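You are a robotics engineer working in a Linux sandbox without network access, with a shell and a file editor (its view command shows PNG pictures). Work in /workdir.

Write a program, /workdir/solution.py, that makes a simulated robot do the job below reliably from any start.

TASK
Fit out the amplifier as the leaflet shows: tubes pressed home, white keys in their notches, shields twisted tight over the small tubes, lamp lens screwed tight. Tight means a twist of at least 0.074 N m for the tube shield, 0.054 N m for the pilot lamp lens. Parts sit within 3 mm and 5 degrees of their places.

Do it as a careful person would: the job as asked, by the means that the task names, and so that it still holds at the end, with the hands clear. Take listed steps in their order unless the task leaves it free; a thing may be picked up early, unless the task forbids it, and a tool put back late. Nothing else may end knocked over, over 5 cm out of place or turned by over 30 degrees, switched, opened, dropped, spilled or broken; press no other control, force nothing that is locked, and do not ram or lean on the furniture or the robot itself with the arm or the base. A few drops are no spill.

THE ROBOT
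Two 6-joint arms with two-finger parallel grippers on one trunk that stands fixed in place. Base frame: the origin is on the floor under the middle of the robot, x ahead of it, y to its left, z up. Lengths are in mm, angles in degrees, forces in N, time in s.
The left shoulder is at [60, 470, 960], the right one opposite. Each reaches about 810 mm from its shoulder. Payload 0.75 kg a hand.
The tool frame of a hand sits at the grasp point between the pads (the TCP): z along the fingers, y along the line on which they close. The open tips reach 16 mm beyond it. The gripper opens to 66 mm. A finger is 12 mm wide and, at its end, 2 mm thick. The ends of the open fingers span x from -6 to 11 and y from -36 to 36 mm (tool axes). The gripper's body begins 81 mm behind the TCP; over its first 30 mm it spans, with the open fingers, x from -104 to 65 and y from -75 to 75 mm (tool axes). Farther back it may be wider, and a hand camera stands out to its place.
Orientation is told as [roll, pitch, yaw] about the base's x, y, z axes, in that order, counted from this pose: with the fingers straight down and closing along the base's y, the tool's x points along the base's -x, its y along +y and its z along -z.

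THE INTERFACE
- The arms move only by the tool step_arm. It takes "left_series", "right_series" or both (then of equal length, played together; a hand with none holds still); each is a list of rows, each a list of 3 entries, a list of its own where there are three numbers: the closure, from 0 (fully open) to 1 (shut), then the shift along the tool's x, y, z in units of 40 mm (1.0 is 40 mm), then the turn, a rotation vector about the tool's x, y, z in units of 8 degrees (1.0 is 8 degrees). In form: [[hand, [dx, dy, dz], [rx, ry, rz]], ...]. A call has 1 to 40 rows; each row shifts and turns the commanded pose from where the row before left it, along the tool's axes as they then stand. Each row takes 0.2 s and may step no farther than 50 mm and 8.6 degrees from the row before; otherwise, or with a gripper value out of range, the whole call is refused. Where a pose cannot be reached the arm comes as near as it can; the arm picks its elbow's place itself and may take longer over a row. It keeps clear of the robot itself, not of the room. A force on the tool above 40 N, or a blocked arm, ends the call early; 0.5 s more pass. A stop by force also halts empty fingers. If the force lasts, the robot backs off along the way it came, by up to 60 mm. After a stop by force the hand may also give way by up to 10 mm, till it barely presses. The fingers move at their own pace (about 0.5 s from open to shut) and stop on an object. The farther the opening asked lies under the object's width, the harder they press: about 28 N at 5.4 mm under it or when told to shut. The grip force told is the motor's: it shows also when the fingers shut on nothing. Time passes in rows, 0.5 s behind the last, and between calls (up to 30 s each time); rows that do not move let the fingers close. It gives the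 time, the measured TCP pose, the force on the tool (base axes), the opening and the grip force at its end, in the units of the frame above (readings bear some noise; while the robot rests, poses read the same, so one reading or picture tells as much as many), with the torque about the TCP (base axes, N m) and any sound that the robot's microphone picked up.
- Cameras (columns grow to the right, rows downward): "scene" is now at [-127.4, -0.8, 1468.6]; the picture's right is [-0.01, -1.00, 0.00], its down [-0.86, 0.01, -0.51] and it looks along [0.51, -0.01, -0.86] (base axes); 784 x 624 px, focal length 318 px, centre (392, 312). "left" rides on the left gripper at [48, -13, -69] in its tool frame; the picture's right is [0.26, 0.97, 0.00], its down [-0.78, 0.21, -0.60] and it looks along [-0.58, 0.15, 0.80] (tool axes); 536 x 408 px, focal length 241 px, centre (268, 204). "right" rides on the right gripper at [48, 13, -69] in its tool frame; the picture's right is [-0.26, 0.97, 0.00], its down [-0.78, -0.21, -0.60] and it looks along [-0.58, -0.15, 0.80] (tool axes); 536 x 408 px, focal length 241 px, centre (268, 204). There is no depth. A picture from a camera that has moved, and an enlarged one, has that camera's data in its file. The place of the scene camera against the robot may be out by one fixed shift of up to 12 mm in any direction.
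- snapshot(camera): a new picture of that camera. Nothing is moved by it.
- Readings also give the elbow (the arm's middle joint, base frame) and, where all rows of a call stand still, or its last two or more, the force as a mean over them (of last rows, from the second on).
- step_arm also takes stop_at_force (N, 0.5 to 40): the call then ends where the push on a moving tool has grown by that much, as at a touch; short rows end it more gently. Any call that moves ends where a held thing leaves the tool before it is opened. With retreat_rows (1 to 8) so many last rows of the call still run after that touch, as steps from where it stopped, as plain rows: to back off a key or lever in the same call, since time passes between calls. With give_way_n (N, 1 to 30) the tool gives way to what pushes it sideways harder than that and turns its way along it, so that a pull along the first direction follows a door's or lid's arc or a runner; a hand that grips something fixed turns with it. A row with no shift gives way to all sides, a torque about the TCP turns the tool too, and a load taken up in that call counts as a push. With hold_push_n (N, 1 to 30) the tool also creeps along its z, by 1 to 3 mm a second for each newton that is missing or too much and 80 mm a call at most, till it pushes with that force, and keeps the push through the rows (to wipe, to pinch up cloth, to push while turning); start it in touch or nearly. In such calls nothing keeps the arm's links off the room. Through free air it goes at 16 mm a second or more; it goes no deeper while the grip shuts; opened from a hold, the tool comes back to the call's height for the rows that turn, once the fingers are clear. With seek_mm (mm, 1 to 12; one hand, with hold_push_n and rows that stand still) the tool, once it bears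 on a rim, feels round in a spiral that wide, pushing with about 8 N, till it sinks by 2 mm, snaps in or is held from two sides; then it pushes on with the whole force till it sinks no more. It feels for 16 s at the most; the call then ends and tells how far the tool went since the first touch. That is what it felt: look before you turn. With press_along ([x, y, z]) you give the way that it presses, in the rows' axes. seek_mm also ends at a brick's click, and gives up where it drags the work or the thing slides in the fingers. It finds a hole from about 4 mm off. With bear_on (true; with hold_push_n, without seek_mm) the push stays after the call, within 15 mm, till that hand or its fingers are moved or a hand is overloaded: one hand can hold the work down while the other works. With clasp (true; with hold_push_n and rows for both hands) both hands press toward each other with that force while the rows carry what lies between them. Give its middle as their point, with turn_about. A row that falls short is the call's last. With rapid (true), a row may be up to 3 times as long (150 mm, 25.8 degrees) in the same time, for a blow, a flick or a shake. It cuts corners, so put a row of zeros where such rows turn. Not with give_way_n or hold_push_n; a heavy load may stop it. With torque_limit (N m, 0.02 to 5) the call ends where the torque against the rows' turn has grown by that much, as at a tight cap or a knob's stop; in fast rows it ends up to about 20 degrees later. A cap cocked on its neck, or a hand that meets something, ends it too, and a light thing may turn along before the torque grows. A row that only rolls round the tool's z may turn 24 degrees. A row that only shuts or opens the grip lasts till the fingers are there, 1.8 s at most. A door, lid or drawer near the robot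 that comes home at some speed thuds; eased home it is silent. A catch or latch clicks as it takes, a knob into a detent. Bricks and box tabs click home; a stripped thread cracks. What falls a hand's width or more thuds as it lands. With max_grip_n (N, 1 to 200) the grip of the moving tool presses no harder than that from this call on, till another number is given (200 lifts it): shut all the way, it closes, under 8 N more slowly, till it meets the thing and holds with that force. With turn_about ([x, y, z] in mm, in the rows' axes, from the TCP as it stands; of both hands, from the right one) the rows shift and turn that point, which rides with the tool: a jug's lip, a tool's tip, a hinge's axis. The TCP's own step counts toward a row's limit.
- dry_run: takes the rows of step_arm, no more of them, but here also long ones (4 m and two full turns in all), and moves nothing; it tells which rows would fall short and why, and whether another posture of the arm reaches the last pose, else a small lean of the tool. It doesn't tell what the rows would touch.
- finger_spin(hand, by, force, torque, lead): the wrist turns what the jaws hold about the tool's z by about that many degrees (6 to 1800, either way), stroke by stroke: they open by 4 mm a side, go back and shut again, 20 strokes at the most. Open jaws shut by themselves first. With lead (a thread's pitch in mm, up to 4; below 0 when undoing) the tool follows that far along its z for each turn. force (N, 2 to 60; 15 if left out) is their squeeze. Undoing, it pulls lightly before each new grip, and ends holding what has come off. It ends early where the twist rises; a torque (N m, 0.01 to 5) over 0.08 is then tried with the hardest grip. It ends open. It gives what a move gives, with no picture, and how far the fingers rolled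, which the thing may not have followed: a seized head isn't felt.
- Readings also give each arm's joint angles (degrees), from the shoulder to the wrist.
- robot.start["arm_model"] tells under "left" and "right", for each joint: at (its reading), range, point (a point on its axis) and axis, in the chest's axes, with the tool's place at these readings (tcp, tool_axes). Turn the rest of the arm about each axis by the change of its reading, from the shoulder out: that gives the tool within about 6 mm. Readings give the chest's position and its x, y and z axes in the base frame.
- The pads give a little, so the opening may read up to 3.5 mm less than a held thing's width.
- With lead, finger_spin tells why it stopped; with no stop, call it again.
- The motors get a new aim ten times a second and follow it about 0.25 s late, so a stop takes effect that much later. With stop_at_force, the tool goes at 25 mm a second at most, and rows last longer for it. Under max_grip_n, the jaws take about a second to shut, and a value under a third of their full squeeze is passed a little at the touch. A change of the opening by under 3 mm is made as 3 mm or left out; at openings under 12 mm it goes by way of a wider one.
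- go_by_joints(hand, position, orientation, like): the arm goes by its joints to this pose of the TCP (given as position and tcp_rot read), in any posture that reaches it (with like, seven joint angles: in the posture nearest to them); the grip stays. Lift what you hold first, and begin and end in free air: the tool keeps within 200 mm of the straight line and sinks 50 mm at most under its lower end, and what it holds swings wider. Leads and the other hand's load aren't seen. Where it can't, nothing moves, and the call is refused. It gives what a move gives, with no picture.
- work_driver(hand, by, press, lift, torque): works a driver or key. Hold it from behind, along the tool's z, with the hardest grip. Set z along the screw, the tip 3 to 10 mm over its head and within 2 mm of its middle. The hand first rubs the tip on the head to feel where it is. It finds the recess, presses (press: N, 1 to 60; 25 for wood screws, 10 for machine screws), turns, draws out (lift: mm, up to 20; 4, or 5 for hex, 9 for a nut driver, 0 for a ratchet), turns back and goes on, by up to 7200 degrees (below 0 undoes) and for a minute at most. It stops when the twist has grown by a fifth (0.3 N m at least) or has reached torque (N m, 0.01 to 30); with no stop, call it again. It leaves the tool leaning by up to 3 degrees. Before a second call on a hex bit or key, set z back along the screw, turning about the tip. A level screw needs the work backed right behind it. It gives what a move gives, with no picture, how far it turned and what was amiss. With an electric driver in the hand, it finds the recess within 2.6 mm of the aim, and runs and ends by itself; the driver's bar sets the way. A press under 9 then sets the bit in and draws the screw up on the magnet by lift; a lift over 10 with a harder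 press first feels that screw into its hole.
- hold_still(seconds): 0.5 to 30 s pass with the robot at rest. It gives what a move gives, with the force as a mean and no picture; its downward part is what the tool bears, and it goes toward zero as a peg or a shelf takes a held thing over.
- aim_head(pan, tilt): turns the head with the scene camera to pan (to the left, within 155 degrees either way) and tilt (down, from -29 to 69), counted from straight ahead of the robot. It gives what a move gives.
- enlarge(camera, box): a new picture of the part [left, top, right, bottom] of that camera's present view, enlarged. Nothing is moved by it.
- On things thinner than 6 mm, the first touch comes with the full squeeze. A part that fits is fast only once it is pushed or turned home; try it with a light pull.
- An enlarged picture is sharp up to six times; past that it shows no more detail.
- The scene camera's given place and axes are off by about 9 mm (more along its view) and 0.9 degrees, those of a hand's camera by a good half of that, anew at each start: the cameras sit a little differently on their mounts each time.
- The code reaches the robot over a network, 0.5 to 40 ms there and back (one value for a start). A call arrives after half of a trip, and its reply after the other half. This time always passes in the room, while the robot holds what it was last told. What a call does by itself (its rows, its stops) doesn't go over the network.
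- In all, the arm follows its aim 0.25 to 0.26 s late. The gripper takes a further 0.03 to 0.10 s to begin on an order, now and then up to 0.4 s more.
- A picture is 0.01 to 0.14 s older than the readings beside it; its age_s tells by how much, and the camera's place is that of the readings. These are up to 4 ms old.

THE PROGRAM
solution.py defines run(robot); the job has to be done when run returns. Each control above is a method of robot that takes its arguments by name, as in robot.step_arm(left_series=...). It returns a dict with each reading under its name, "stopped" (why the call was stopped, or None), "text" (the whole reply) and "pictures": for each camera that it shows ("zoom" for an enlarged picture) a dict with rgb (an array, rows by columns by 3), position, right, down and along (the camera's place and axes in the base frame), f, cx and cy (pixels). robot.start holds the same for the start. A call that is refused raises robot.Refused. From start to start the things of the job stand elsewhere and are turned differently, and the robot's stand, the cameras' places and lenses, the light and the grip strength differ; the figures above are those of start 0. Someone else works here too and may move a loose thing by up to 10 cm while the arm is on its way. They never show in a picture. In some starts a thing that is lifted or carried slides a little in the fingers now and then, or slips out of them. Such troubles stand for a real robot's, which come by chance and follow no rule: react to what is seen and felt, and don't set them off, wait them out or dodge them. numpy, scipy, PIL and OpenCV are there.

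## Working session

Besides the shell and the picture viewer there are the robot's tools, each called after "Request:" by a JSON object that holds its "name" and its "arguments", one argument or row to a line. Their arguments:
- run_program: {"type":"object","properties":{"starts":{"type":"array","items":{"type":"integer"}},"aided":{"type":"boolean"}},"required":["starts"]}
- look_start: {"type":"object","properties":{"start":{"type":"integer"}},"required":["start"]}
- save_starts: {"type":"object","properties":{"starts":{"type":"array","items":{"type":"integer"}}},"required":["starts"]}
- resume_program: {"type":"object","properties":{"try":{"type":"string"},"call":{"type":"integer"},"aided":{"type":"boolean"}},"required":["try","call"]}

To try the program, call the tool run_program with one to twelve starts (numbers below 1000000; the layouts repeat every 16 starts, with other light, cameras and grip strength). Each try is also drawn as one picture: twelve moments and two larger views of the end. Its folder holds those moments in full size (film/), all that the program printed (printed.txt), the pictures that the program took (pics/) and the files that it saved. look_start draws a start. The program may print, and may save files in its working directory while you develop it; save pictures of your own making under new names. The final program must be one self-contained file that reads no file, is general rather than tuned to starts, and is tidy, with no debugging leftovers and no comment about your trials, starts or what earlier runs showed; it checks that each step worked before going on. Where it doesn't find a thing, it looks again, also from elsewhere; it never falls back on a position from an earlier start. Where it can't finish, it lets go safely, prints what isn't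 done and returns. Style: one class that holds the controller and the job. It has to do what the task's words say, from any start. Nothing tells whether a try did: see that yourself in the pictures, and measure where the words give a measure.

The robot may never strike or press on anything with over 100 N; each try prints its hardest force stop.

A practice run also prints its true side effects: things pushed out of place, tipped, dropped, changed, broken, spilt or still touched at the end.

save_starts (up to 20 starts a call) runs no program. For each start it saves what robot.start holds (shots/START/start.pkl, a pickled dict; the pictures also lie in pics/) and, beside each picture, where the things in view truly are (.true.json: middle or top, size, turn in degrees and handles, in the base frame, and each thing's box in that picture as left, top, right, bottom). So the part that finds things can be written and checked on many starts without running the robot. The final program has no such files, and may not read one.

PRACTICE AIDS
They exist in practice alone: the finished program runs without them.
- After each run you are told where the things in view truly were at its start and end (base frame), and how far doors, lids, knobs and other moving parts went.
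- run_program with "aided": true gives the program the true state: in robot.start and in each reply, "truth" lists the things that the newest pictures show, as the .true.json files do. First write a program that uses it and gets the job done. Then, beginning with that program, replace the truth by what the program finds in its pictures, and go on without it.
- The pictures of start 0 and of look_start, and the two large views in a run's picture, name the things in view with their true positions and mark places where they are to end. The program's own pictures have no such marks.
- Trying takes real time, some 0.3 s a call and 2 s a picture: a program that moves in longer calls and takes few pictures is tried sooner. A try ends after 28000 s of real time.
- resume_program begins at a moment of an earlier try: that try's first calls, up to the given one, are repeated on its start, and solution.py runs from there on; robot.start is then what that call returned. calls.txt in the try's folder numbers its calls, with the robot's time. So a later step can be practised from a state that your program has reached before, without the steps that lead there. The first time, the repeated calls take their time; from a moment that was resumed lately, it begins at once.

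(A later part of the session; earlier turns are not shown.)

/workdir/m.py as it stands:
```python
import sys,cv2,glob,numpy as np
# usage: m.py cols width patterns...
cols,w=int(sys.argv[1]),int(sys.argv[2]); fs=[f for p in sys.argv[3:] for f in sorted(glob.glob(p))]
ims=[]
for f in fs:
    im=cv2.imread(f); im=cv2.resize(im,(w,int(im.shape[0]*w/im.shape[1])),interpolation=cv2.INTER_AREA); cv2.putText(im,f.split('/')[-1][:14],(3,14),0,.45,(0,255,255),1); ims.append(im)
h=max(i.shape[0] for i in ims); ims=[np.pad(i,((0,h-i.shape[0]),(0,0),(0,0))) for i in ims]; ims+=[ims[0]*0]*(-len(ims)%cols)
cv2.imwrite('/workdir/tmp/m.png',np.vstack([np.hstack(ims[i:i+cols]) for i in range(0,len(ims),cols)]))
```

View /workdir/tmp/m.png

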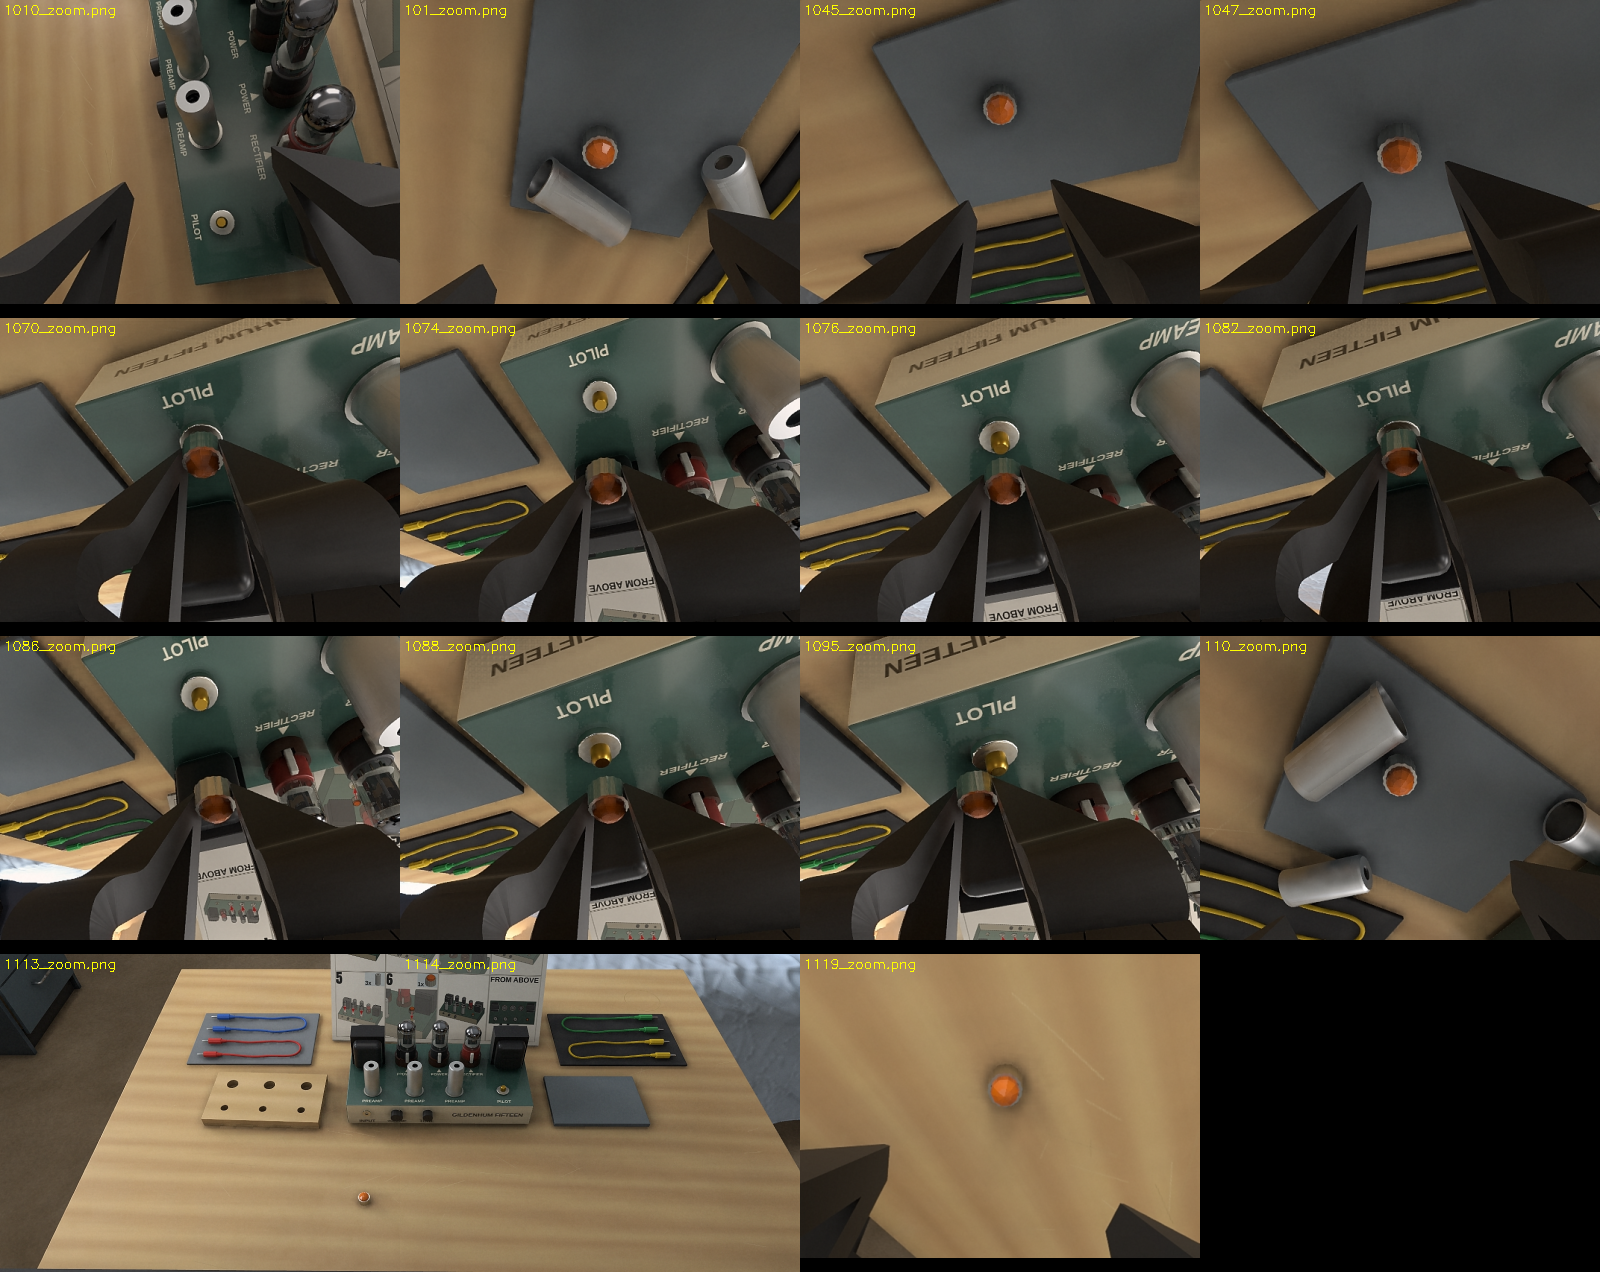

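```bash
cd /workdir && cat > tmp/sm.py <<'E'
import sys,glob,json,re,cv2,numpy as np,os
# the last views of each try (the closing look at each shield and the lens)
fs=[]
for d in sys.argv[1:]:
    p=sorted(glob.glob(f'runs/{d}/pics/*_zoom.png'),key=lambda f:int(os.path.basename(f).split('_')[0]))
    for f in p[-4:]:
        im=cv2.imread(f); h,w=im.shape[:2]; im=cv2.resize(im[h//8:h*7//8,w//2-h*3//8:w//2+h*3//8],(200,200),interpolation=cv2.INTER_AREA)
        cv2.putText(im,d[9:],(3,14),0,.5,(0,255,255),1); fs.append(im)
fs+=[fs[0]*0]*(-len(fs)%8)
cv2.imwrite('tmp/m.png',np.vstack([np.hstack(fs[i:i+8]) for i in range(0,len(fs),8)]))
E
./py tmp/sm.py 063_start{72,73,74,76,77,78,79,102}; cp tmp/m.png tmp/m2.png; ./py m.py 3 530 runs/063_start74/pics/{640,718,805}_zoom.png
```

```text
(no output)
```

View /workdir/tmp/m2.png

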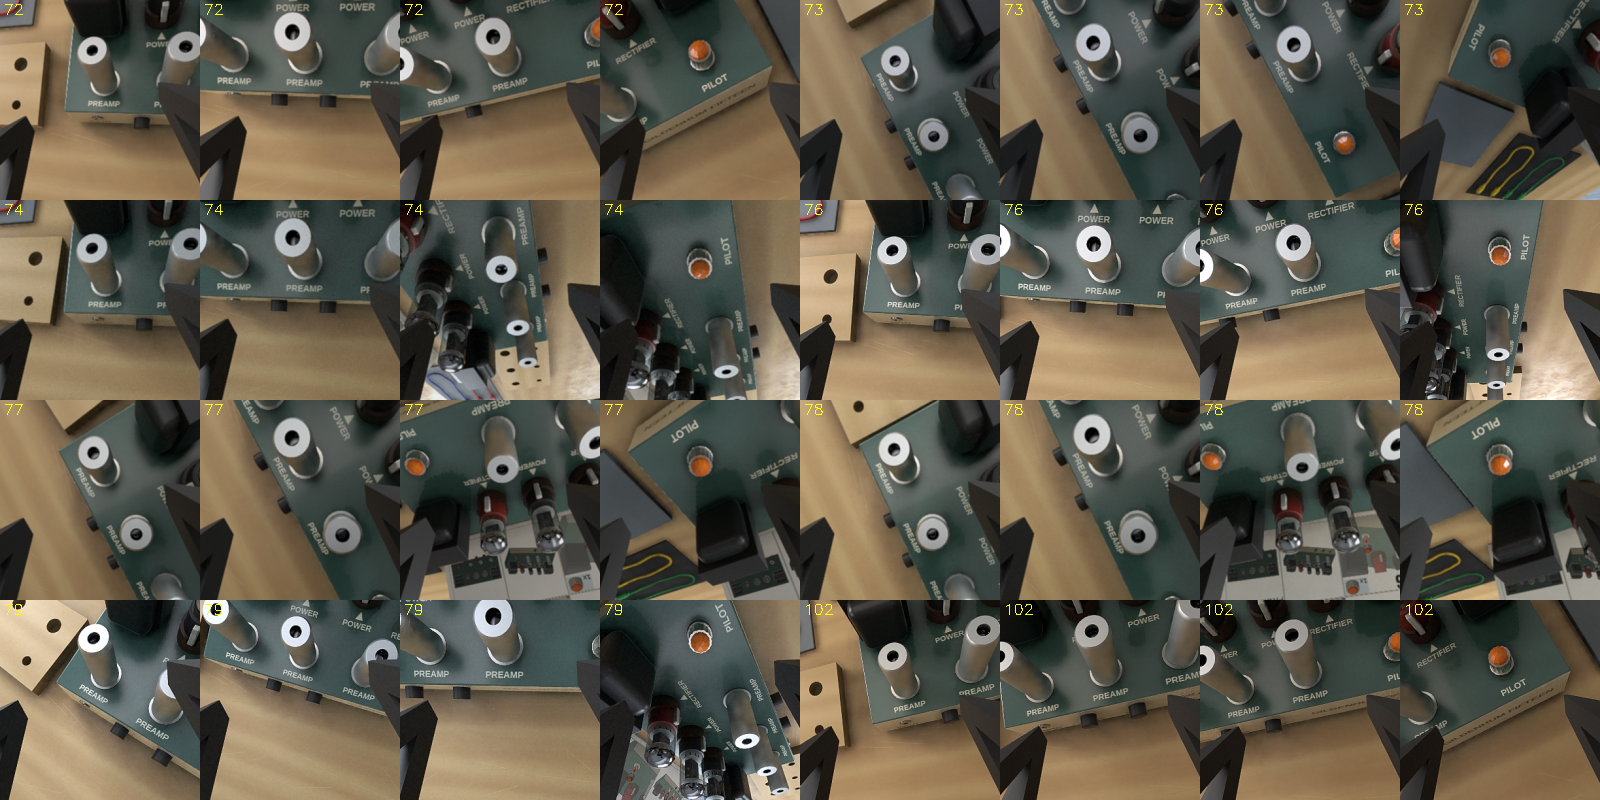

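View /workdir/tmp/m.png

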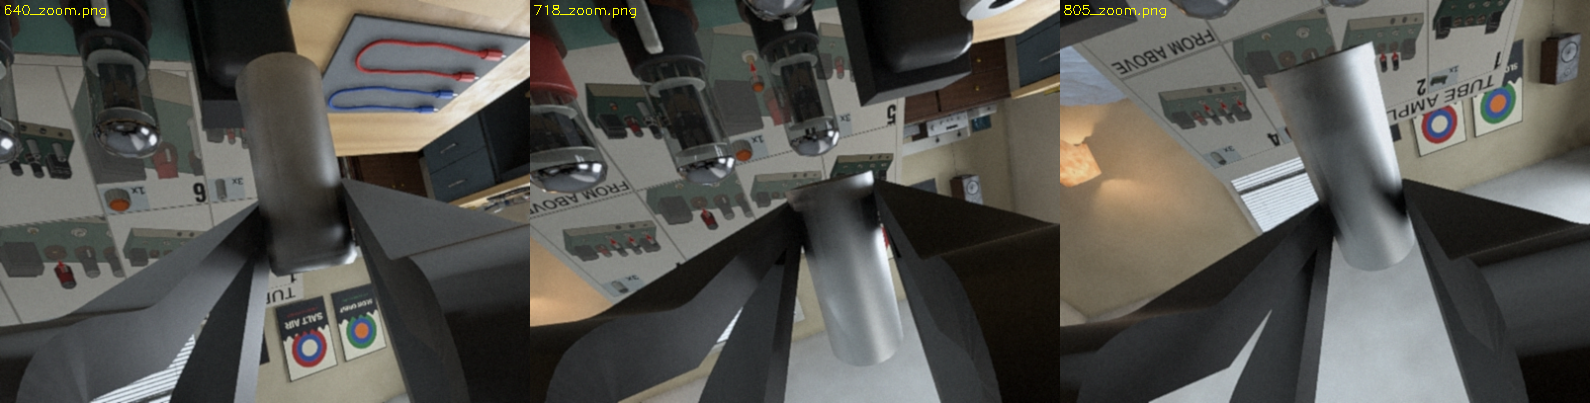

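Request:
{"name": "run_program", "arguments": {
  "starts": [80,81,82,83,84,85,87,91]
}}

```text
start 80: the program ran to its end; ended at 1499 s after 1000 calls; force stops 0; side effects: none; picture: runs/064_start80/film.png
truly, at the start (base frame, mm): amplifier chassis middle [520.0, -65.0, 801.0], turned -90.0 degrees; power tube middle [529.0, 350.0, 793.0], turned -44.0 degrees; power tube middle [537.0, 284.0, 793.0], turned -139.0 degrees; rectifier tube middle [430.0, 400.0, 755.0], turned 128.0 degrees; small glass tube middle [427.0, 336.0, 750.0], turned 78.0 degrees; small glass tube middle [366.0, 184.0, 751.0], turned -176.0 degrees; small glass tube middle [435.0, 248.0, 750.0], turned 168.0 degrees; tube shield middle [584.0, -271.0, 757.0], turned -18.0 degrees; tube shield middle [420.0, -572.0, 754.0], turned 67.0 degrees; tube shield middle [557.0, -393.0, 763.0], turned -175.0 degrees; pilot lamp lens middle [586.0, -309.0, 749.0], turned 128.0 degrees; tube holder middle [510.0, 279.0, 749.0], turned -84.0 degrees
truly, at the end (base frame, mm): amplifier chassis middle [520.0, -65.0, 801.0], turned -90.0 degrees; power tube middle [556.0, -65.0, 841.0], turned -90.0 degrees; power tube middle [556.0, -7.0, 841.0], turned -89.0 degrees; rectifier tube middle [556.0, -123.0, 835.0], turned -90.0 degrees; small glass tube middle [480.0, -90.0, 824.0], turned 165.0 degrees; tube shield middle [480.0, -90.0, 827.0], turned 106.0 degrees; tube shield middle [480.0, -20.0, 827.0], turned -130.0 degrees; tube shield middle [480.0, 50.0, 827.0], turned 139.0 degrees; pilot lamp lens middle [480.0, -175.0, 808.0], turned 23.0 degrees
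The amplifier is fitted out.

start 81: the program ran to its end; ended at 1637 s after 1098 calls; force stops 0; side effects: none; picture: runs/064_start81/film.png
truly, at the start (base frame, mm): amplifier chassis middle [520.0, -65.0, 801.0], turned -90.0 degrees; power tube middle [532.0, 314.0, 793.0], turned -50.0 degrees; power tube middle [411.0, 273.0, 754.0], turned 166.0 degrees; rectifier tube middle [448.0, 124.0, 755.0], turned 80.0 degrees; small glass tube middle [581.0, 233.0, 750.0], turned -92.0 degrees; small glass tube middle [473.0, 245.0, 779.0], turned -90.0 degrees; small glass tube middle [473.0, 369.0, 750.0], turned -163.0 degrees; tube shield middle [463.0, -256.0, 759.0], turned 134.0 degrees; tube shield middle [495.0, -456.0, 759.0], turned -112.0 degrees; tube shield middle [322.0, -450.0, 754.0], turned -176.0 degrees; pilot lamp lens middle [477.0, -320.0, 758.0], turned 70.0 degrees; tube holder middle [505.0, 245.0, 749.0], turned -90.0 degrees; shield board middle [505.0, -355.0, 744.0], turned -90.0 degrees
truly, at the end (base frame, mm): amplifier chassis middle [520.0, -65.0, 801.0], turned -90.0 degrees; power tube middle [556.0, -7.0, 841.0], turned -89.0 degrees; power tube middle [556.0, -65.0, 841.0], turned -89.0 degrees; rectifier tube middle [556.0, -123.0, 835.0], turned -89.0 degrees; small glass tube middle [480.0, -90.0, 824.0], turned -161.0 degrees; tube shield middle [480.0, -90.0, 827.0], turned 25.0 degrees; tube shield middle [480.0, 50.0, 827.0], turned 41.0 degrees; tube shield middle [480.0, -20.0, 827.0], turned -28.0 degrees; pilot lamp lens middle [480.0, -175.0, 808.0], turned 36.0 degrees
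The amplifier is fitted out.

start 82: the program ran to its end; ended at 1391 s after 942 calls; force stops 0; side effects: none; picture: runs/064_start82/film.png
truly, at the start (base frame, mm): amplifier chassis middle [520.0, -15.0, 801.0], turned -90.0 degrees; power tube middle [532.0, 363.0, 793.0], turned -50.0 degrees; power tube middle [532.0, 296.0, 793.0], turned -145.0 degrees; rectifier tube middle [531.0, 224.0, 787.0], turned -65.0 degrees; small glass tube middle [447.0, 423.0, 750.0], turned 104.0 degrees; small glass tube middle [473.0, 295.0, 779.0], turned -90.0 degrees; small glass tube middle [464.0, 177.0, 750.0], turned -96.0 degrees; tube shield middle [547.0, -315.0, 762.0], turned -108.0 degrees; tube shield middle [474.0, -269.0, 763.0], turned -141.0 degrees; tube shield middle [355.0, -186.0, 754.0], turned 141.0 degrees; pilot lamp lens middle [488.0, -208.0, 749.0], turned -52.0 degrees; tube holder middle [505.0, 295.0, 749.0], turned -90.0 degrees; red patch lead middle [642.0, 330.0, 748.0]; shield board middle [505.0, -305.0, 744.0], turned -90.0 degrees; red plug middle [621.0, 436.0, 751.0], turned 0.0 degrees
truly, at the end (base frame, mm): amplifier chassis middle [520.0, -15.0, 801.0], turned -90.0 degrees; power tube middle [556.0, -15.0, 841.0], turned -89.0 degrees; power tube middle [556.0, 43.0, 841.0], turned -90.0 degrees; rectifier tube middle [556.0, -73.0, 835.0], turned -89.0 degrees; small glass tube middle [480.0, -40.0, 824.0], turned 108.0 degrees; tube shield middle [480.0, 30.0, 827.0], turned 101.0 degrees; tube shield middle [480.0, 100.0, 827.0], turned 89.0 degrees; tube shield middle [480.0, -40.0, 827.0], turned 52.0 degrees; pilot lamp lens middle [480.0, -125.0, 808.0], turned -67.0 degrees
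Trouble: the small tube 3 is not on its seat
The amplifier is fitted out.

start 83: the program ran to its end; ended at 1687 s after 1105 calls; force stops 0; side effects: none; picture: runs/064_start83/film.png
truly, at the start (base frame, mm): amplifier chassis middle [570.0, 35.0, 801.0], turned -90.0 degrees; power tube middle [582.0, 414.0, 793.0], turned -50.0 degrees; power tube middle [582.0, 346.0, 793.0], turned -145.0 degrees; rectifier tube middle [582.0, 216.0, 779.0], turned 60.0 degrees; small glass tube middle [523.0, 415.0, 779.0], turned -90.0 degrees; small glass tube middle [481.0, 332.0, 750.0], turned 171.0 degrees; small glass tube middle [527.0, 227.0, 750.0], turned -89.0 degrees; tube shield middle [632.0, -193.0, 754.0], turned -18.0 degrees; tube shield middle [503.0, -210.0, 762.0], turned 103.0 degrees; tube shield middle [558.0, -245.0, 763.0], turned -115.0 degrees; pilot lamp lens middle [530.0, -348.0, 758.0], turned 141.0 degrees; tube holder middle [555.0, 345.0, 749.0], turned -90.0 degrees; shield board middle [544.0, -270.0, 744.0], turned -88.0 degrees; red patch lead middle [692.0, 380.0, 748.0]
truly, at the end (base frame, mm): amplifier chassis middle [570.0, 35.0, 801.0], turned -90.0 degrees; power tube middle [606.0, 35.0, 841.0], turned -89.0 degrees; power tube middle [606.0, 93.0, 841.0], turned -90.0 degrees; rectifier tube middle [606.0, -23.0, 835.0], turned -91.0 degrees; small glass tube middle [530.0, 10.0, 824.0], turned 130.0 degrees; small glass tube middle [530.0, 80.0, 824.0], turned 165.0 degrees; tube shield middle [530.0, 10.0, 827.0], turned 116.0 degrees; tube shield middle [530.0, 80.0, 827.0], turned 109.0 degrees; tube shield middle [530.0, 150.0, 827.0], turned 171.0 degrees; pilot lamp lens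 middle [530.0, -75.0, 808.0], turned 136.0 degrees
The amplifier is fitted out.

start 84: the program ran to its end; ended at 1484 s after 1017 calls; force stops 0; side effects: none; picture: runs/064_start84/film.png
truly, at the start (base frame, mm): amplifier chassis middle [578.0, 38.0, 801.0], turned -91.0 degrees; power tube middle [582.0, 413.0, 793.0], turned -50.0 degrees; power tube middle [582.0, 346.0, 793.0], turned -145.0 degrees; rectifier tube middle [581.0, 274.0, 787.0], turned -65.0 degrees; small glass tube middle [482.0, 372.0, 750.0], turned 96.0 degrees; small glass tube middle [484.0, 464.0, 750.0], turned 66.0 degrees; small glass tube middle [480.0, 268.0, 750.0], turned -173.0 degrees; tube shield middle [423.0, -424.0, 754.0], turned 35.0 degrees; tube shield middle [505.0, -286.0, 762.0], turned -72.0 degrees; tube shield middle [593.0, -203.0, 763.0], turned 2.0 degrees; pilot lamp lens middle [517.0, -182.0, 758.0], turned 158.0 degrees; tube holder middle [555.0, 345.0, 749.0], turned -90.0 degrees
truly, at the end (base frame, mm): amplifier chassis middle [578.0, 38.0, 801.0], turned -91.0 degrees; power tube middle [614.0, 37.0, 841.0], turned -89.0 degrees; power tube middle [615.0, 95.0, 841.0], turned -91.0 degrees; rectifier tube middle [613.0, -21.0, 835.0], turned -91.0 degrees; small glass tube middle [537.0, 13.0, 824.0], turned 163.0 degrees; tube shield middle [540.0, 153.0, 827.0], turned -73.0 degrees; tube shield middle [539.0, 83.0, 827.0], turned 107.0 degrees; tube shield middle [537.0, 13.0, 827.0], turned -171.0 degrees; pilot lamp lens middle [536.0, -72.0, 808.0], turned 58.0 degrees
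The amplifier is fitted out.

start 85: the program ran to its end; ended at 1611 s after 1109 calls; force stops 0; side effects: none; picture: runs/064_start85/film.png
truly, at the start (base frame, mm): amplifier chassis middle [570.0, 85.0, 801.0], turned -90.0 degrees; power tube middle [575.0, 459.0, 793.0], turned -50.0 degrees; power tube middle [575.0, 392.0, 793.0], turned -145.0 degrees; rectifier tube middle [574.0, 320.0, 787.0], turned -65.0 degrees; small glass tube middle [440.0, 505.0, 751.0], turned -33.0 degrees; small glass tube middle [466.0, 436.0, 750.0], turned 135.0 degrees; small glass tube middle [516.0, 321.0, 779.0], turned -90.0 degrees; tube shield middle [502.0, -131.0, 763.0], turned -100.0 degrees; tube shield middle [579.0, -100.0, 754.0], turned 84.0 degrees; tube shield middle [520.0, -280.0, 763.0], turned 70.0 degrees; pilot lamp lens middle [618.0, -299.0, 749.0], turned -34.0 degrees; tube holder middle [549.0, 391.0, 749.0], turned -90.0 degrees; red patch lead middle [692.0, 430.0, 748.0]; red plug middle [671.0, 536.0, 751.0], turned 0.0 degrees; shield board middle [555.0, -205.0, 744.0], turned -90.0 degrees
truly, at the end (base frame, mm): amplifier chassis middle [570.0, 85.0, 801.0], turned -90.0 degrees; power tube middle [606.0, 85.0, 841.0], turned -90.0 degrees; power tube middle [606.0, 142.0, 841.0], turned -89.0 degrees; rectifier tube middle [605.0, 26.0, 835.0], turned -86.0 degrees; small glass tube middle [530.0, 60.0, 824.0], turned -165.0 degrees; tube shield middle [530.0, 130.0, 827.0], turned 110.0 degrees; tube shield middle [530.0, 60.0, 827.0], turned 41.0 degrees; tube shield middle [530.0, 200.0, 827.0], turned 92.0 degrees; pilot lamp lens middle [529.0, -25.0, 808.0], turned 11.0 degrees
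Trouble: the small tube slipped out of the fingers
Trouble: the small tube is no longer where it was
The amplifier is fitted out.

start 87: the program ran to its end; ended at 1647 s after 1134 calls; force stops 0; side effects: none; picture: runs/064_start87/film.png
truly, at the start (base frame, mm): amplifier chassis middle [570.0, -65.0, 801.0], turned -90.0 degrees; power tube middle [581.0, 314.0, 793.0], turned -50.0 degrees; power tube middle [582.0, 247.0, 793.0], turned -145.0 degrees; rectifier tube middle [637.0, 171.0, 755.0], turned -17.0 degrees; small glass tube middle [523.0, 315.0, 779.0], turned -90.0 degrees; small glass tube middle [482.0, 335.0, 750.0], turned -9.0 degrees; small glass tube middle [473.0, 200.0, 750.0], turned 146.0 degrees; tube shield middle [480.0, -265.0, 753.0], turned 164.0 degrees; tube shield middle [512.0, -346.0, 763.0], turned 59.0 degrees; tube shield middle [622.0, -310.0, 761.0], turned -70.0 degrees; pilot lamp lens middle [536.0, -396.0, 758.0], turned -149.0 degrees
truly, at the end (base frame, mm): amplifier chassis middle [570.0, -65.0, 801.0], turned -90.0 degrees; power tube middle [606.0, -7.0, 841.0], turned -89.0 degrees; power tube middle [606.0, -65.0, 841.0], turned -89.0 degrees; rectifier tube middle [606.0, -123.0, 835.0], turned -89.0 degrees; small glass tube middle [530.0, -90.0, 824.0], turned -165.0 degrees; tube shield middle [530.0, -20.0, 827.0], turned 74.0 degrees; tube shield middle [530.0, 50.0, 827.0], turned 102.0 degrees; tube shield middle [530.0, -90.0, 827.0], turned 81.0 degrees; pilot lamp lens middle [530.0, -175.0, 808.0], turned -150.0 degrees
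The amplifier is fitted out.

start 91: the program ran to its end; ended at 1491 s after 1010 calls; force stops 0; side effects: none; picture: runs/064_start91/film.png
truly, at the start (base frame, mm): amplifier chassis middle [520.0, -65.0, 801.0], turned -90.0 degrees; power tube middle [531.0, 314.0, 793.0], turned -50.0 degrees; power tube middle [532.0, 247.0, 793.0], turned -145.0 degrees; rectifier tube middle [585.0, 194.0, 755.0], turned 169.0 degrees; small glass tube middle [473.0, 315.0, 779.0], turned -90.0 degrees; small glass tube middle [473.0, 245.0, 779.0], turned -90.0 degrees; small glass tube middle [407.0, 173.0, 751.0], turned 149.0 degrees; tube shield middle [473.0, -290.0, 763.0], turned -48.0 degrees; tube shield middle [578.0, -418.0, 753.0], turned 0.0 degrees; tube shield middle [525.0, -290.0, 763.0], turned 161.0 degrees; pilot lamp lens middle [578.0, -268.0, 749.0], turned 27.0 degrees; shield board middle [505.0, -355.0, 744.0], turned -90.0 degrees; yellow patch lead middle [641.0, -410.0, 748.0]
truly, at the end (base frame, mm): amplifier chassis middle [520.0, -65.0, 801.0], turned -90.0 degrees; power tube middle [556.0, -65.0, 841.0], turned -90.0 degrees; power tube middle [556.0, -7.0, 841.0], turned -89.0 degrees; rectifier tube middle [556.0, -123.0, 835.0], turned -90.0 degrees; small glass tube middle [480.0, -90.0, 824.0], turned 9.0 degrees; tube shield middle [480.0, -20.0, 827.0], turned 117.0 degrees; tube shield middle [480.0, 50.0, 827.0], turned 79.0 degrees; tube shield middle [480.0, -90.0, 827.0], turned 92.0 degrees; pilot lamp lens middle [480.0, -175.0, 808.0], turned -8.0 degrees
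Trouble: the lens is no longer where it was
The amplifier is fitted out.
```

```bash
cd /workdir && for s in 82 85 91; do echo $s: $(ls runs/064_start$s/pics | grep png | sort -n | awk -F_ '$1>380 && $1<800{printf "%s%s ",$1,substr($2,1,1)}'); done
```

```text
82: 389z 391z 404z 433z 442z 444z 450z 452z 466z 468z 480z 482z 503z 505z 517l 525z 533z 540z 542z 554z 556z 563z 565z 581z 588s 589z 590z 595z 602z 607s 608z 609z 614z 622z 627z 629z 642z 644z 664z 666z 677z 679z 698z 740z 742z 752z 754z 774z
85: 391z 393z 410z 440z 448z 451z 461z 463z 479z 481z 491s 492z 493z 497z 505z 512z 520z 526s 527z 528z 532z 541z 548z 554z 556z 568z 570z 589z 591z 604z 606z 631z 633z 644r 653z 659z 667z 669z 683z 685z 705z 738z 740z 758r 768z 774z 786z 788z
91: 381z 390s 391z 392z 397z 405z 409z 417z 424z 432z 439z 447z 452z 454z 466l 477z 486z 490z 500z 502z 517z 519z 532z 534z 552z 570z 578z 580z 589z 591z 603z 605z 616z 618z 637z 639z 651z 653z 675z 701z 703z 716z 718z 736z 775z 777z 790z 792z
```

```bash
cd /workdir && A=runs/064_start82/pics; B=runs/064_start85/pics; ./py m.py 4 400 $A/{554,556,563,565,581,595,602,614}_zoom.png $B/{461,463,479,481,493,497,505,520}_zoom.png
```

```text
(no output)
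```

View /workdir/tmp/m.png

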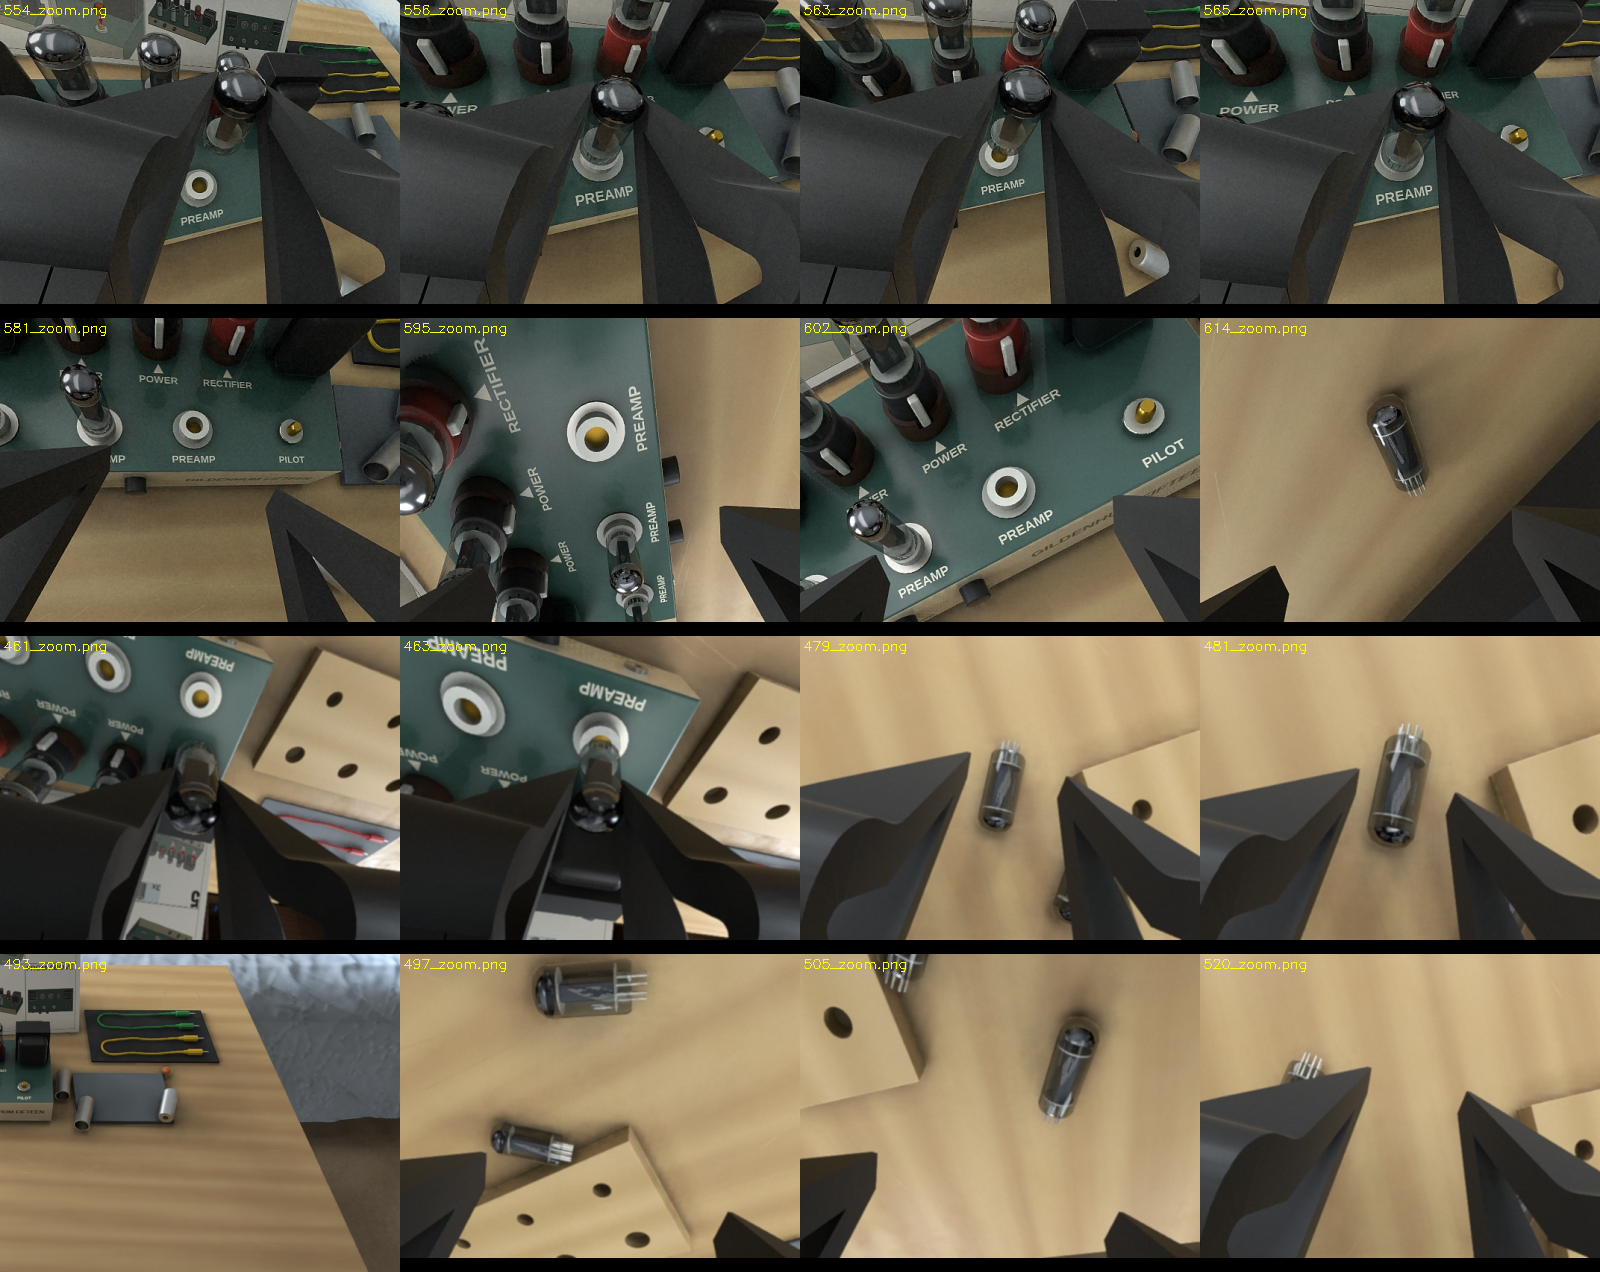

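```bash
cd /workdir && grep -c "heard: snap" runs/0{4[4-9],5,6}*/printed.txt 2>/dev/null | awk -F: '{s+=$2} END{print s}'; for f in $(grep -l "STATE fasten small" runs/0[4-6]*/printed.txt); do echo == $f; grep -B9 -A7 "STATE fasten small" $f | grep "\]    p\|snap\|take \|STATE fasten\|height\|Trouble\|seek" | cut -c1-130; done | head -70; awk '$1>=525 && $1<=552' runs/064_start82/calls.txt | awk '{printf "%s:%s:%s ", $1,$2,substr($4,1,2)}'
```

```text
226
== runs/045_start38/printed.txt
[686]    p0 [ 2.  -0.3  6.6 -0.3 -0.3  0.3] F[-3.6  4.8  2.3] M[-0.02, -0.13, 0.04] w19.5 g28.6
[687]    p8 [ 0.4 -0.5  0.2 -0.3  0.2  0.2] F[ 2.3 -2.   8.5] M[-0.11, -0.09, -0.04] w19.5 g28.5
[688]    p15 [ 0.  -0.9 -0.5 -0.3  0.3  0.1] F[-0.8  0.6 16.7] M[-0.19, -0.3, 0.06] w19.5 g28.0
[689]    p22 [-0.  -1.2 -0.7 -0.6  0.4  0.1] F[ 3.3 -3.1 22.7] M[-0.31, -0.38, 0.08] w19.5 g28.1
[690]    p29 [-0.4 -1.7 -1.1 -1.   0.7  0.1] F[ 1.1 -2.4 28.6] M[-0.33, -0.35, 0.18] w19.5 g27.8
[691]    p0 [ 0.8 -0.9  0.6 -0.9  0.6  0.2] F[-2.9  2.2  1.7] M[-0.01, -0.08, 0.04] w19.5 g27.8
[693] STATE fasten small tube 3 t=952 cpu=195
[702] height small tube 3 2.4 m0.28/164 | true-est [ 0.2 -0.5 -1.6] tilt 0/1
[715]   heard: snap
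[718] take shield right cost 0/2 depth4 beta50 camv slack14 -> seat
== runs/050_start51/printed.txt
[982] height tube shield 1 0.7 m0.60/155 
[986] height tube shield 2 -1.5 m0.50/153 
[990] height tube shield 3 -0.5 m0.49/154 
[995] height pilot lamp lens -0.9 m0.56/129 
[995] STATE fasten small tube 1 t=1415 cpu=173
[1002] height small tube 1 None m-0.18/14 
Trouble: the small tube 1 is not on its seat
== runs/051_start51/printed.txt
Trouble: the shield slipped out of the fingers
[684] STATE fasten small tube 1 t=892 cpu=3
[689] height small tube 1 9.6 m0.23/170 
Trouble: the small tube 1 does not sit on its seat
== runs/053_start51/printed.txt
[704] STATE fasten small tube 1 t=924 cpu=8
[708] height small tube 1 -0.1 m0.27/169 
[718]   heard: snap
[721] take shield left cost 0/2 depth0 beta10 camv slack14 -> seat
[815] STATE fasten small tube 1 t=1098 cpu=25
[819] height small tube 1 -0.5 m0.24/169 
[829]   heard: snap
[832] take shield left cost 0/2 depth0 beta10 camv slack14 -> seat
525:724.3:st 526:725.3:st 527:726.6:st 528:727.7:st 529:729.9:st 530:731.4:st 531:732.7:go 532:733.7:ho 533:733.7:en 534:735.1:st 535:737.3:st 536:738.8:go 537:740.3:go 538:741.7:go 539:742.8:ho 540:742.8:sn 541:742.9:en 542:742.9:en 543:746.9:st 544:748.6:go 545:750.2:go 546:751.2:ho 547:751.3:en 548:752.6:st 549:753.6:go 550:754.9:go 551:756.2:go 552:757.0:go 
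```

```bash
cd /workdir && awk '$1>=504 && $1<=531' runs/064_start82/calls.txt | awk '{printf "%s:%s:%s ", $1,$2,substr($4,1,2)}'; cp solution.py old/c12/solution_16of16.py; cat > solution.py <<'E'
import numpy as np, cv2
def run(robot):
    print({k:robot.start[k] for k in robot.start if k.startswith('left_') or k in('stopped','heard')})
    r=robot.snapshot(camera='left')
    cv2.imwrite('hold.png',np.asarray(robot.enlarge(camera='left',box=[130,60,440,300])['pictures']['zoom']['rgb'])[...,::-1])
    r=robot.snapshot(camera='scene')
    for t in r.get('truth') or []:
        if 'small' in t['name']: print(t)
E
```

```text
504:689.7:go 505:690.6:go 506:691.6:ho 507:691.7:en 508:694.0:st 509:694.0:en 510:695.9:st 511:697.8:st 512:698.8:st 513:701.0:st 514:702.0:go 515:703.0:ho 516:703.0:en 517:705.0:st 518:705.1:en 519:706.7:st 520:708.4:st 521:709.4:st 522:721.5:st 523:722.5:st 524:723.4:st 525:724.3:st 526:725.3:st 527:726.6:st 528:727.7:st 529:729.9:st 530:731.4:st 531:732.7:go 
```

Request:
{"name": "resume_program", "arguments": {
  "try": "064_start82",
  "call": 528,
  "aided": true
}}

```text
start 82: the program ran to its end; ended at 728 s after 3 calls; force stops 0; side effects: none; picture: runs/065_start82/film.png
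truly, at the start (base frame, mm): amplifier chassis middle [520.0, -15.0, 801.0], turned -90.0 degrees; power tube middle [532.0, 363.0, 793.0], turned -50.0 degrees; power tube middle [532.0, 296.0, 793.0], turned -145.0 degrees; rectifier tube middle [531.0, 224.0, 787.0], turned -65.0 degrees; small glass tube middle [447.0, 423.0, 750.0], turned 104.0 degrees; small glass tube middle [473.0, 295.0, 779.0], turned -90.0 degrees; small glass tube middle [464.0, 177.0, 750.0], turned -96.0 degrees; tube shield middle [547.0, -315.0, 762.0], turned -108.0 degrees; tube shield middle [474.0, -269.0, 763.0], turned -141.0 degrees; tube shield middle [355.0, -186.0, 754.0], turned 141.0 degrees; pilot lamp lens middle [488.0, -208.0, 749.0], turned -52.0 degrees; tube holder middle [505.0, 295.0, 749.0], turned -90.0 degrees; red patch lead middle [642.0, 330.0, 748.0]; shield board middle [505.0, -305.0, 744.0], turned -90.0 degrees; red plug middle [621.0, 436.0, 751.0], turned 0.0 degrees
truly, at the end (base frame, mm): amplifier chassis middle [520.0, -15.0, 801.0], turned -90.0 degrees; power tube middle [556.0, -15.0, 841.0], turned -89.0 degrees; power tube middle [556.0, 43.0, 841.0], turned -90.0 degrees; rectifier tube middle [556.0, -73.0, 835.0], turned -89.0 degrees; small glass tube middle [480.0, 30.0, 824.0], turned -104.0 degrees; small glass tube middle [480.0, 100.0, 824.0], turned -90.0 degrees; small glass tube middle [292.0, -54.0, 751.0], turned 55.0 degrees; tube shield middle [547.0, -315.0, 762.0], turned -108.0 degrees; tube shield middle [474.0, -269.0, 763.0], turned -141.0 degrees; tube shield middle [355.0, -186.0, 754.0], turned 141.0 degrees; pilot lamp lens middle [488.0, -208.0, 749.0], turned -52.0 degrees; shield board middle [505.0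, -305.0, 744.0], turned -90.0 degrees; amplifier leaflet middle [771.0, -11.0, 873.0], turned -96.0 degrees; tube holder middle [503.0, 296.0, 749.0], turned -90.0 degrees; yellow patch lead middle [641.0, -360.0, 748.0]; green patch lead middle [719.0, -360.0, 748.0]
{'stopped': None, 'left_position': [476.4, -41.0, 840.9], 'left_tcp_rot': [1.5, 59.9, 162.5], 'left_wrist_force': [0.8, 0.3, -1.2], 'left_mean force': [-0.18, -0.26, -0.43], 'left_wrist_torque': [0.02, -0.05, -0.02], 'left_width': 30.0, 'left_gripper_force': 0.0, 'left_joint angles': [60.9, 50.4, 0.0, 72.9, -83.8, 35.3, -72.9], 'left_elbow': [191.1, 234.9, 1105.9], 'heard': 'thud'}
{'name': 'small glass tube', 'centre': [480.0, 30.0, 824.0], 'size': [21.0, 21.0, 54.0], 'yaw': -104.0, 'tilt': 0, 'foot_top_z': [797.0, 851.0]}
{'name': 'small glass tube', 'centre': [480.0, 100.0, 824.0], 'size': [21.0, 21.0, 54.0], 'yaw': -90.0, 'tilt': 0, 'foot_top_z': [797.0, 851.0]}
{'name': 'small glass tube', 'centre': [293.0, -53.0, 751.0], 'size': [21.0, 21.0, 54.0], 'yaw': 55.0, 'tilt': 90, 'foot_top_z': [739.0, 762.0]}
```

View /workdir/runs/065_start82/hold.png

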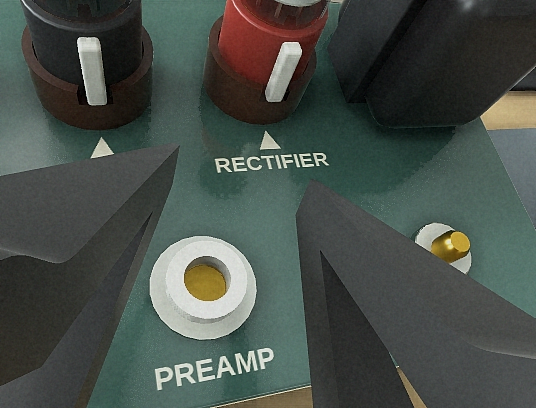

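Request:
{"name": "resume_program", "arguments": {
  "try": "064_start82",
  "call": 527,
  "aided": true
}}

```text
start 82: the program ran to its end; ended at 727 s after 3 calls; force stops 0; side effects: amp preamp2 is still touched; picture: runs/066_start82/film.png
truly, at the start (base frame, mm): amplifier chassis middle [520.0, -15.0, 801.0], turned -90.0 degrees; power tube middle [532.0, 363.0, 793.0], turned -50.0 degrees; power tube middle [532.0, 296.0, 793.0], turned -145.0 degrees; rectifier tube middle [531.0, 224.0, 787.0], turned -65.0 degrees; small glass tube middle [447.0, 423.0, 750.0], turned 104.0 degrees; small glass tube middle [473.0, 295.0, 779.0], turned -90.0 degrees; small glass tube middle [464.0, 177.0, 750.0], turned -96.0 degrees; tube shield middle [547.0, -315.0, 762.0], turned -108.0 degrees; tube shield middle [474.0, -269.0, 763.0], turned -141.0 degrees; tube shield middle [355.0, -186.0, 754.0], turned 141.0 degrees; pilot lamp lens middle [488.0, -208.0, 749.0], turned -52.0 degrees; tube holder middle [505.0, 295.0, 749.0], turned -90.0 degrees; red patch lead middle [642.0, 330.0, 748.0]; shield board middle [505.0, -305.0, 744.0], turned -90.0 degrees; red plug middle [621.0, 436.0, 751.0], turned 0.0 degrees
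truly, at the end (base frame, mm): amplifier chassis middle [520.0, -15.0, 801.0], turned -90.0 degrees; power tube middle [556.0, -15.0, 841.0], turned -89.0 degrees; power tube middle [556.0, 43.0, 841.0], turned -90.0 degrees; rectifier tube middle [556.0, -73.0, 835.0], turned -89.0 degrees; small glass tube middle [480.0, 100.0, 824.0], turned -90.0 degrees; small glass tube middle [483.0, -42.0, 825.0], turned 147.0 degrees; tube shield middle [547.0, -315.0, 762.0], turned -108.0 degrees; tube shield middle [474.0, -269.0, 763.0], turned -141.0 degrees; tube shield middle [355.0, -186.0, 754.0], turned 141.0 degrees; pilot lamp lens middle [488.0, -208.0, 749.0], turned -52.0 degrees; shield board middle [505.0, -305.0, 744.0], turned -90.0 degrees; amplifier leaflet middle [771.0, -11.0, 873.0], turned -96.0 degrees; tube holder middle [503.0, 296.0, 749.0], turned -90.0 degrees; yellow patch lead middle [641.0, -360.0, 748.0]; green patch lead middle [719.0, -360.0, 748.0]; black cable mat middle [680.0, -385.0, 742.0], turned -90.0 degrees
{'stopped': None, 'left_position': [476.5, -41.1, 840.9], 'left_tcp_rot': [1.3, 60.0, 162.2], 'left_wrist_force': [-1.7, 3.3, 1.1], 'left_mean force': [-2.75, 2.47, 2.63], 'left_wrist_torque': [0.05, 0.02, -0.11], 'left_width': 19.2, 'left_gripper_force': 32.9, 'left_joint angles': [60.9, 50.4, 0.0, 72.9, -83.9, 35.3, -72.9], 'left_elbow': [191.1, 234.9, 1104.9]}
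{'name': 'small glass tube', 'centre': [480.0, 100.0, 824.0], 'size': [21.0, 21.0, 54.0], 'yaw': -90.0, 'tilt': 0, 'foot_top_z': [797.0, 851.0]}
{'name': 'small glass tube', 'centre': [483.0, -42.0, 825.0], 'size': [21.0, 21.0, 54.0], 'yaw': 147.0, 'tilt': 11, 'foot_top_z': [797.0, 854.0]}
```

Request:
{"name": "resume_program", "arguments": {
  "try": "064_start82",
  "call": 521,
  "aided": true
}}

```text
start 82: the program ran to its end; ended at 710 s after 3 calls; force stops 0; side effects: amp preamp2 is still touched; picture: runs/067_start82/film.png
truly, at the start (base frame, mm): amplifier chassis middle [520.0, -15.0, 801.0], turned -90.0 degrees; power tube middle [532.0, 363.0, 793.0], turned -50.0 degrees; power tube middle [532.0, 296.0, 793.0], turned -145.0 degrees; rectifier tube middle [531.0, 224.0, 787.0], turned -65.0 degrees; small glass tube middle [447.0, 423.0, 750.0], turned 104.0 degrees; small glass tube middle [473.0, 295.0, 779.0], turned -90.0 degrees; small glass tube middle [464.0, 177.0, 750.0], turned -96.0 degrees; tube shield middle [547.0, -315.0, 762.0], turned -108.0 degrees; tube shield middle [474.0, -269.0, 763.0], turned -141.0 degrees; tube shield middle [355.0, -186.0, 754.0], turned 141.0 degrees; pilot lamp lens middle [488.0, -208.0, 749.0], turned -52.0 degrees; tube holder middle [505.0, 295.0, 749.0], turned -90.0 degrees; red patch lead middle [642.0, 330.0, 748.0]; shield board middle [505.0, -305.0, 744.0], turned -90.0 degrees; red plug middle [621.0, 436.0, 751.0], turned 0.0 degrees
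truly, at the end (base frame, mm): amplifier chassis middle [520.0, -15.0, 801.0], turned -90.0 degrees; power tube middle [556.0, -15.0, 841.0], turned -89.0 degrees; power tube middle [556.0, 43.0, 841.0], turned -90.0 degrees; rectifier tube middle [556.0, -73.0, 835.0], turned -89.0 degrees; small glass tube middle [480.0, 30.0, 824.0], turned -104.0 degrees; small glass tube middle [480.0, 100.0, 824.0], turned -90.0 degrees; small glass tube middle [480.0, -41.0, 831.0], turned 146.0 degrees; tube shield middle [547.0, -315.0, 762.0], turned -108.0 degrees; tube shield middle [474.0, -269.0, 763.0], turned -141.0 degrees; tube shield middle [355.0, -186.0, 754.0], turned 141.0 degrees; pilot lamp lens middle [488.0, -208.0, 749.0], turned -52.0 degrees; shield board middle [505.0, -305.0, 744.0], turned -90.0 degrees; amplifier leaflet middle [771.0, -11.0, 873.0], turned -96.0 degrees; tube holder middle [503.0, 296.0, 749.0], turned -90.0 degrees; yellow patch lead middle [641.0, -360.0, 748.0]; green patch lead middle [719.0, -360.0, 748.0]
{'stopped': None, 'left_position': [472.8, -39.6, 846.6], 'left_tcp_rot': [0.1, 61.3, 160.9], 'left_wrist_force': [-3.9, 7.7, 12.3], 'left_wrist_torque': [0.11, -0.01, 0.16], 'left_width': 19.2, 'left_gripper_force': 32.9, 'left_joint angles': [61.3, 49.4, 0.0, 74.6, -86.7, 36.1, -70.7], 'left_elbow': [188.0, 235.9, 1110.0]}
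{'name': 'small glass tube', 'centre': [480.0, 30.0, 824.0], 'size': [21.0, 21.0, 54.0], 'yaw': -104.0, 'tilt': 0, 'foot_top_z': [797.0, 851.0]}
{'name': 'small glass tube', 'centre': [480.0, 100.0, 824.0], 'size': [21.0, 21.0, 54.0], 'yaw': -90.0, 'tilt': 0, 'foot_top_z': [797.0, 851.0]}
{'name': 'small glass tube', 'centre': [480.0, -41.0, 831.0], 'size': [21.0, 21.0, 54.0], 'yaw': 146.0, 'tilt': 10, 'foot_top_z': [802.0, 859.0]}
```

```bash
cd /workdir && ./py m.py 2 536 runs/067_start82/hold.png runs/066_start82/hold.png
```

```text
(no output)
```

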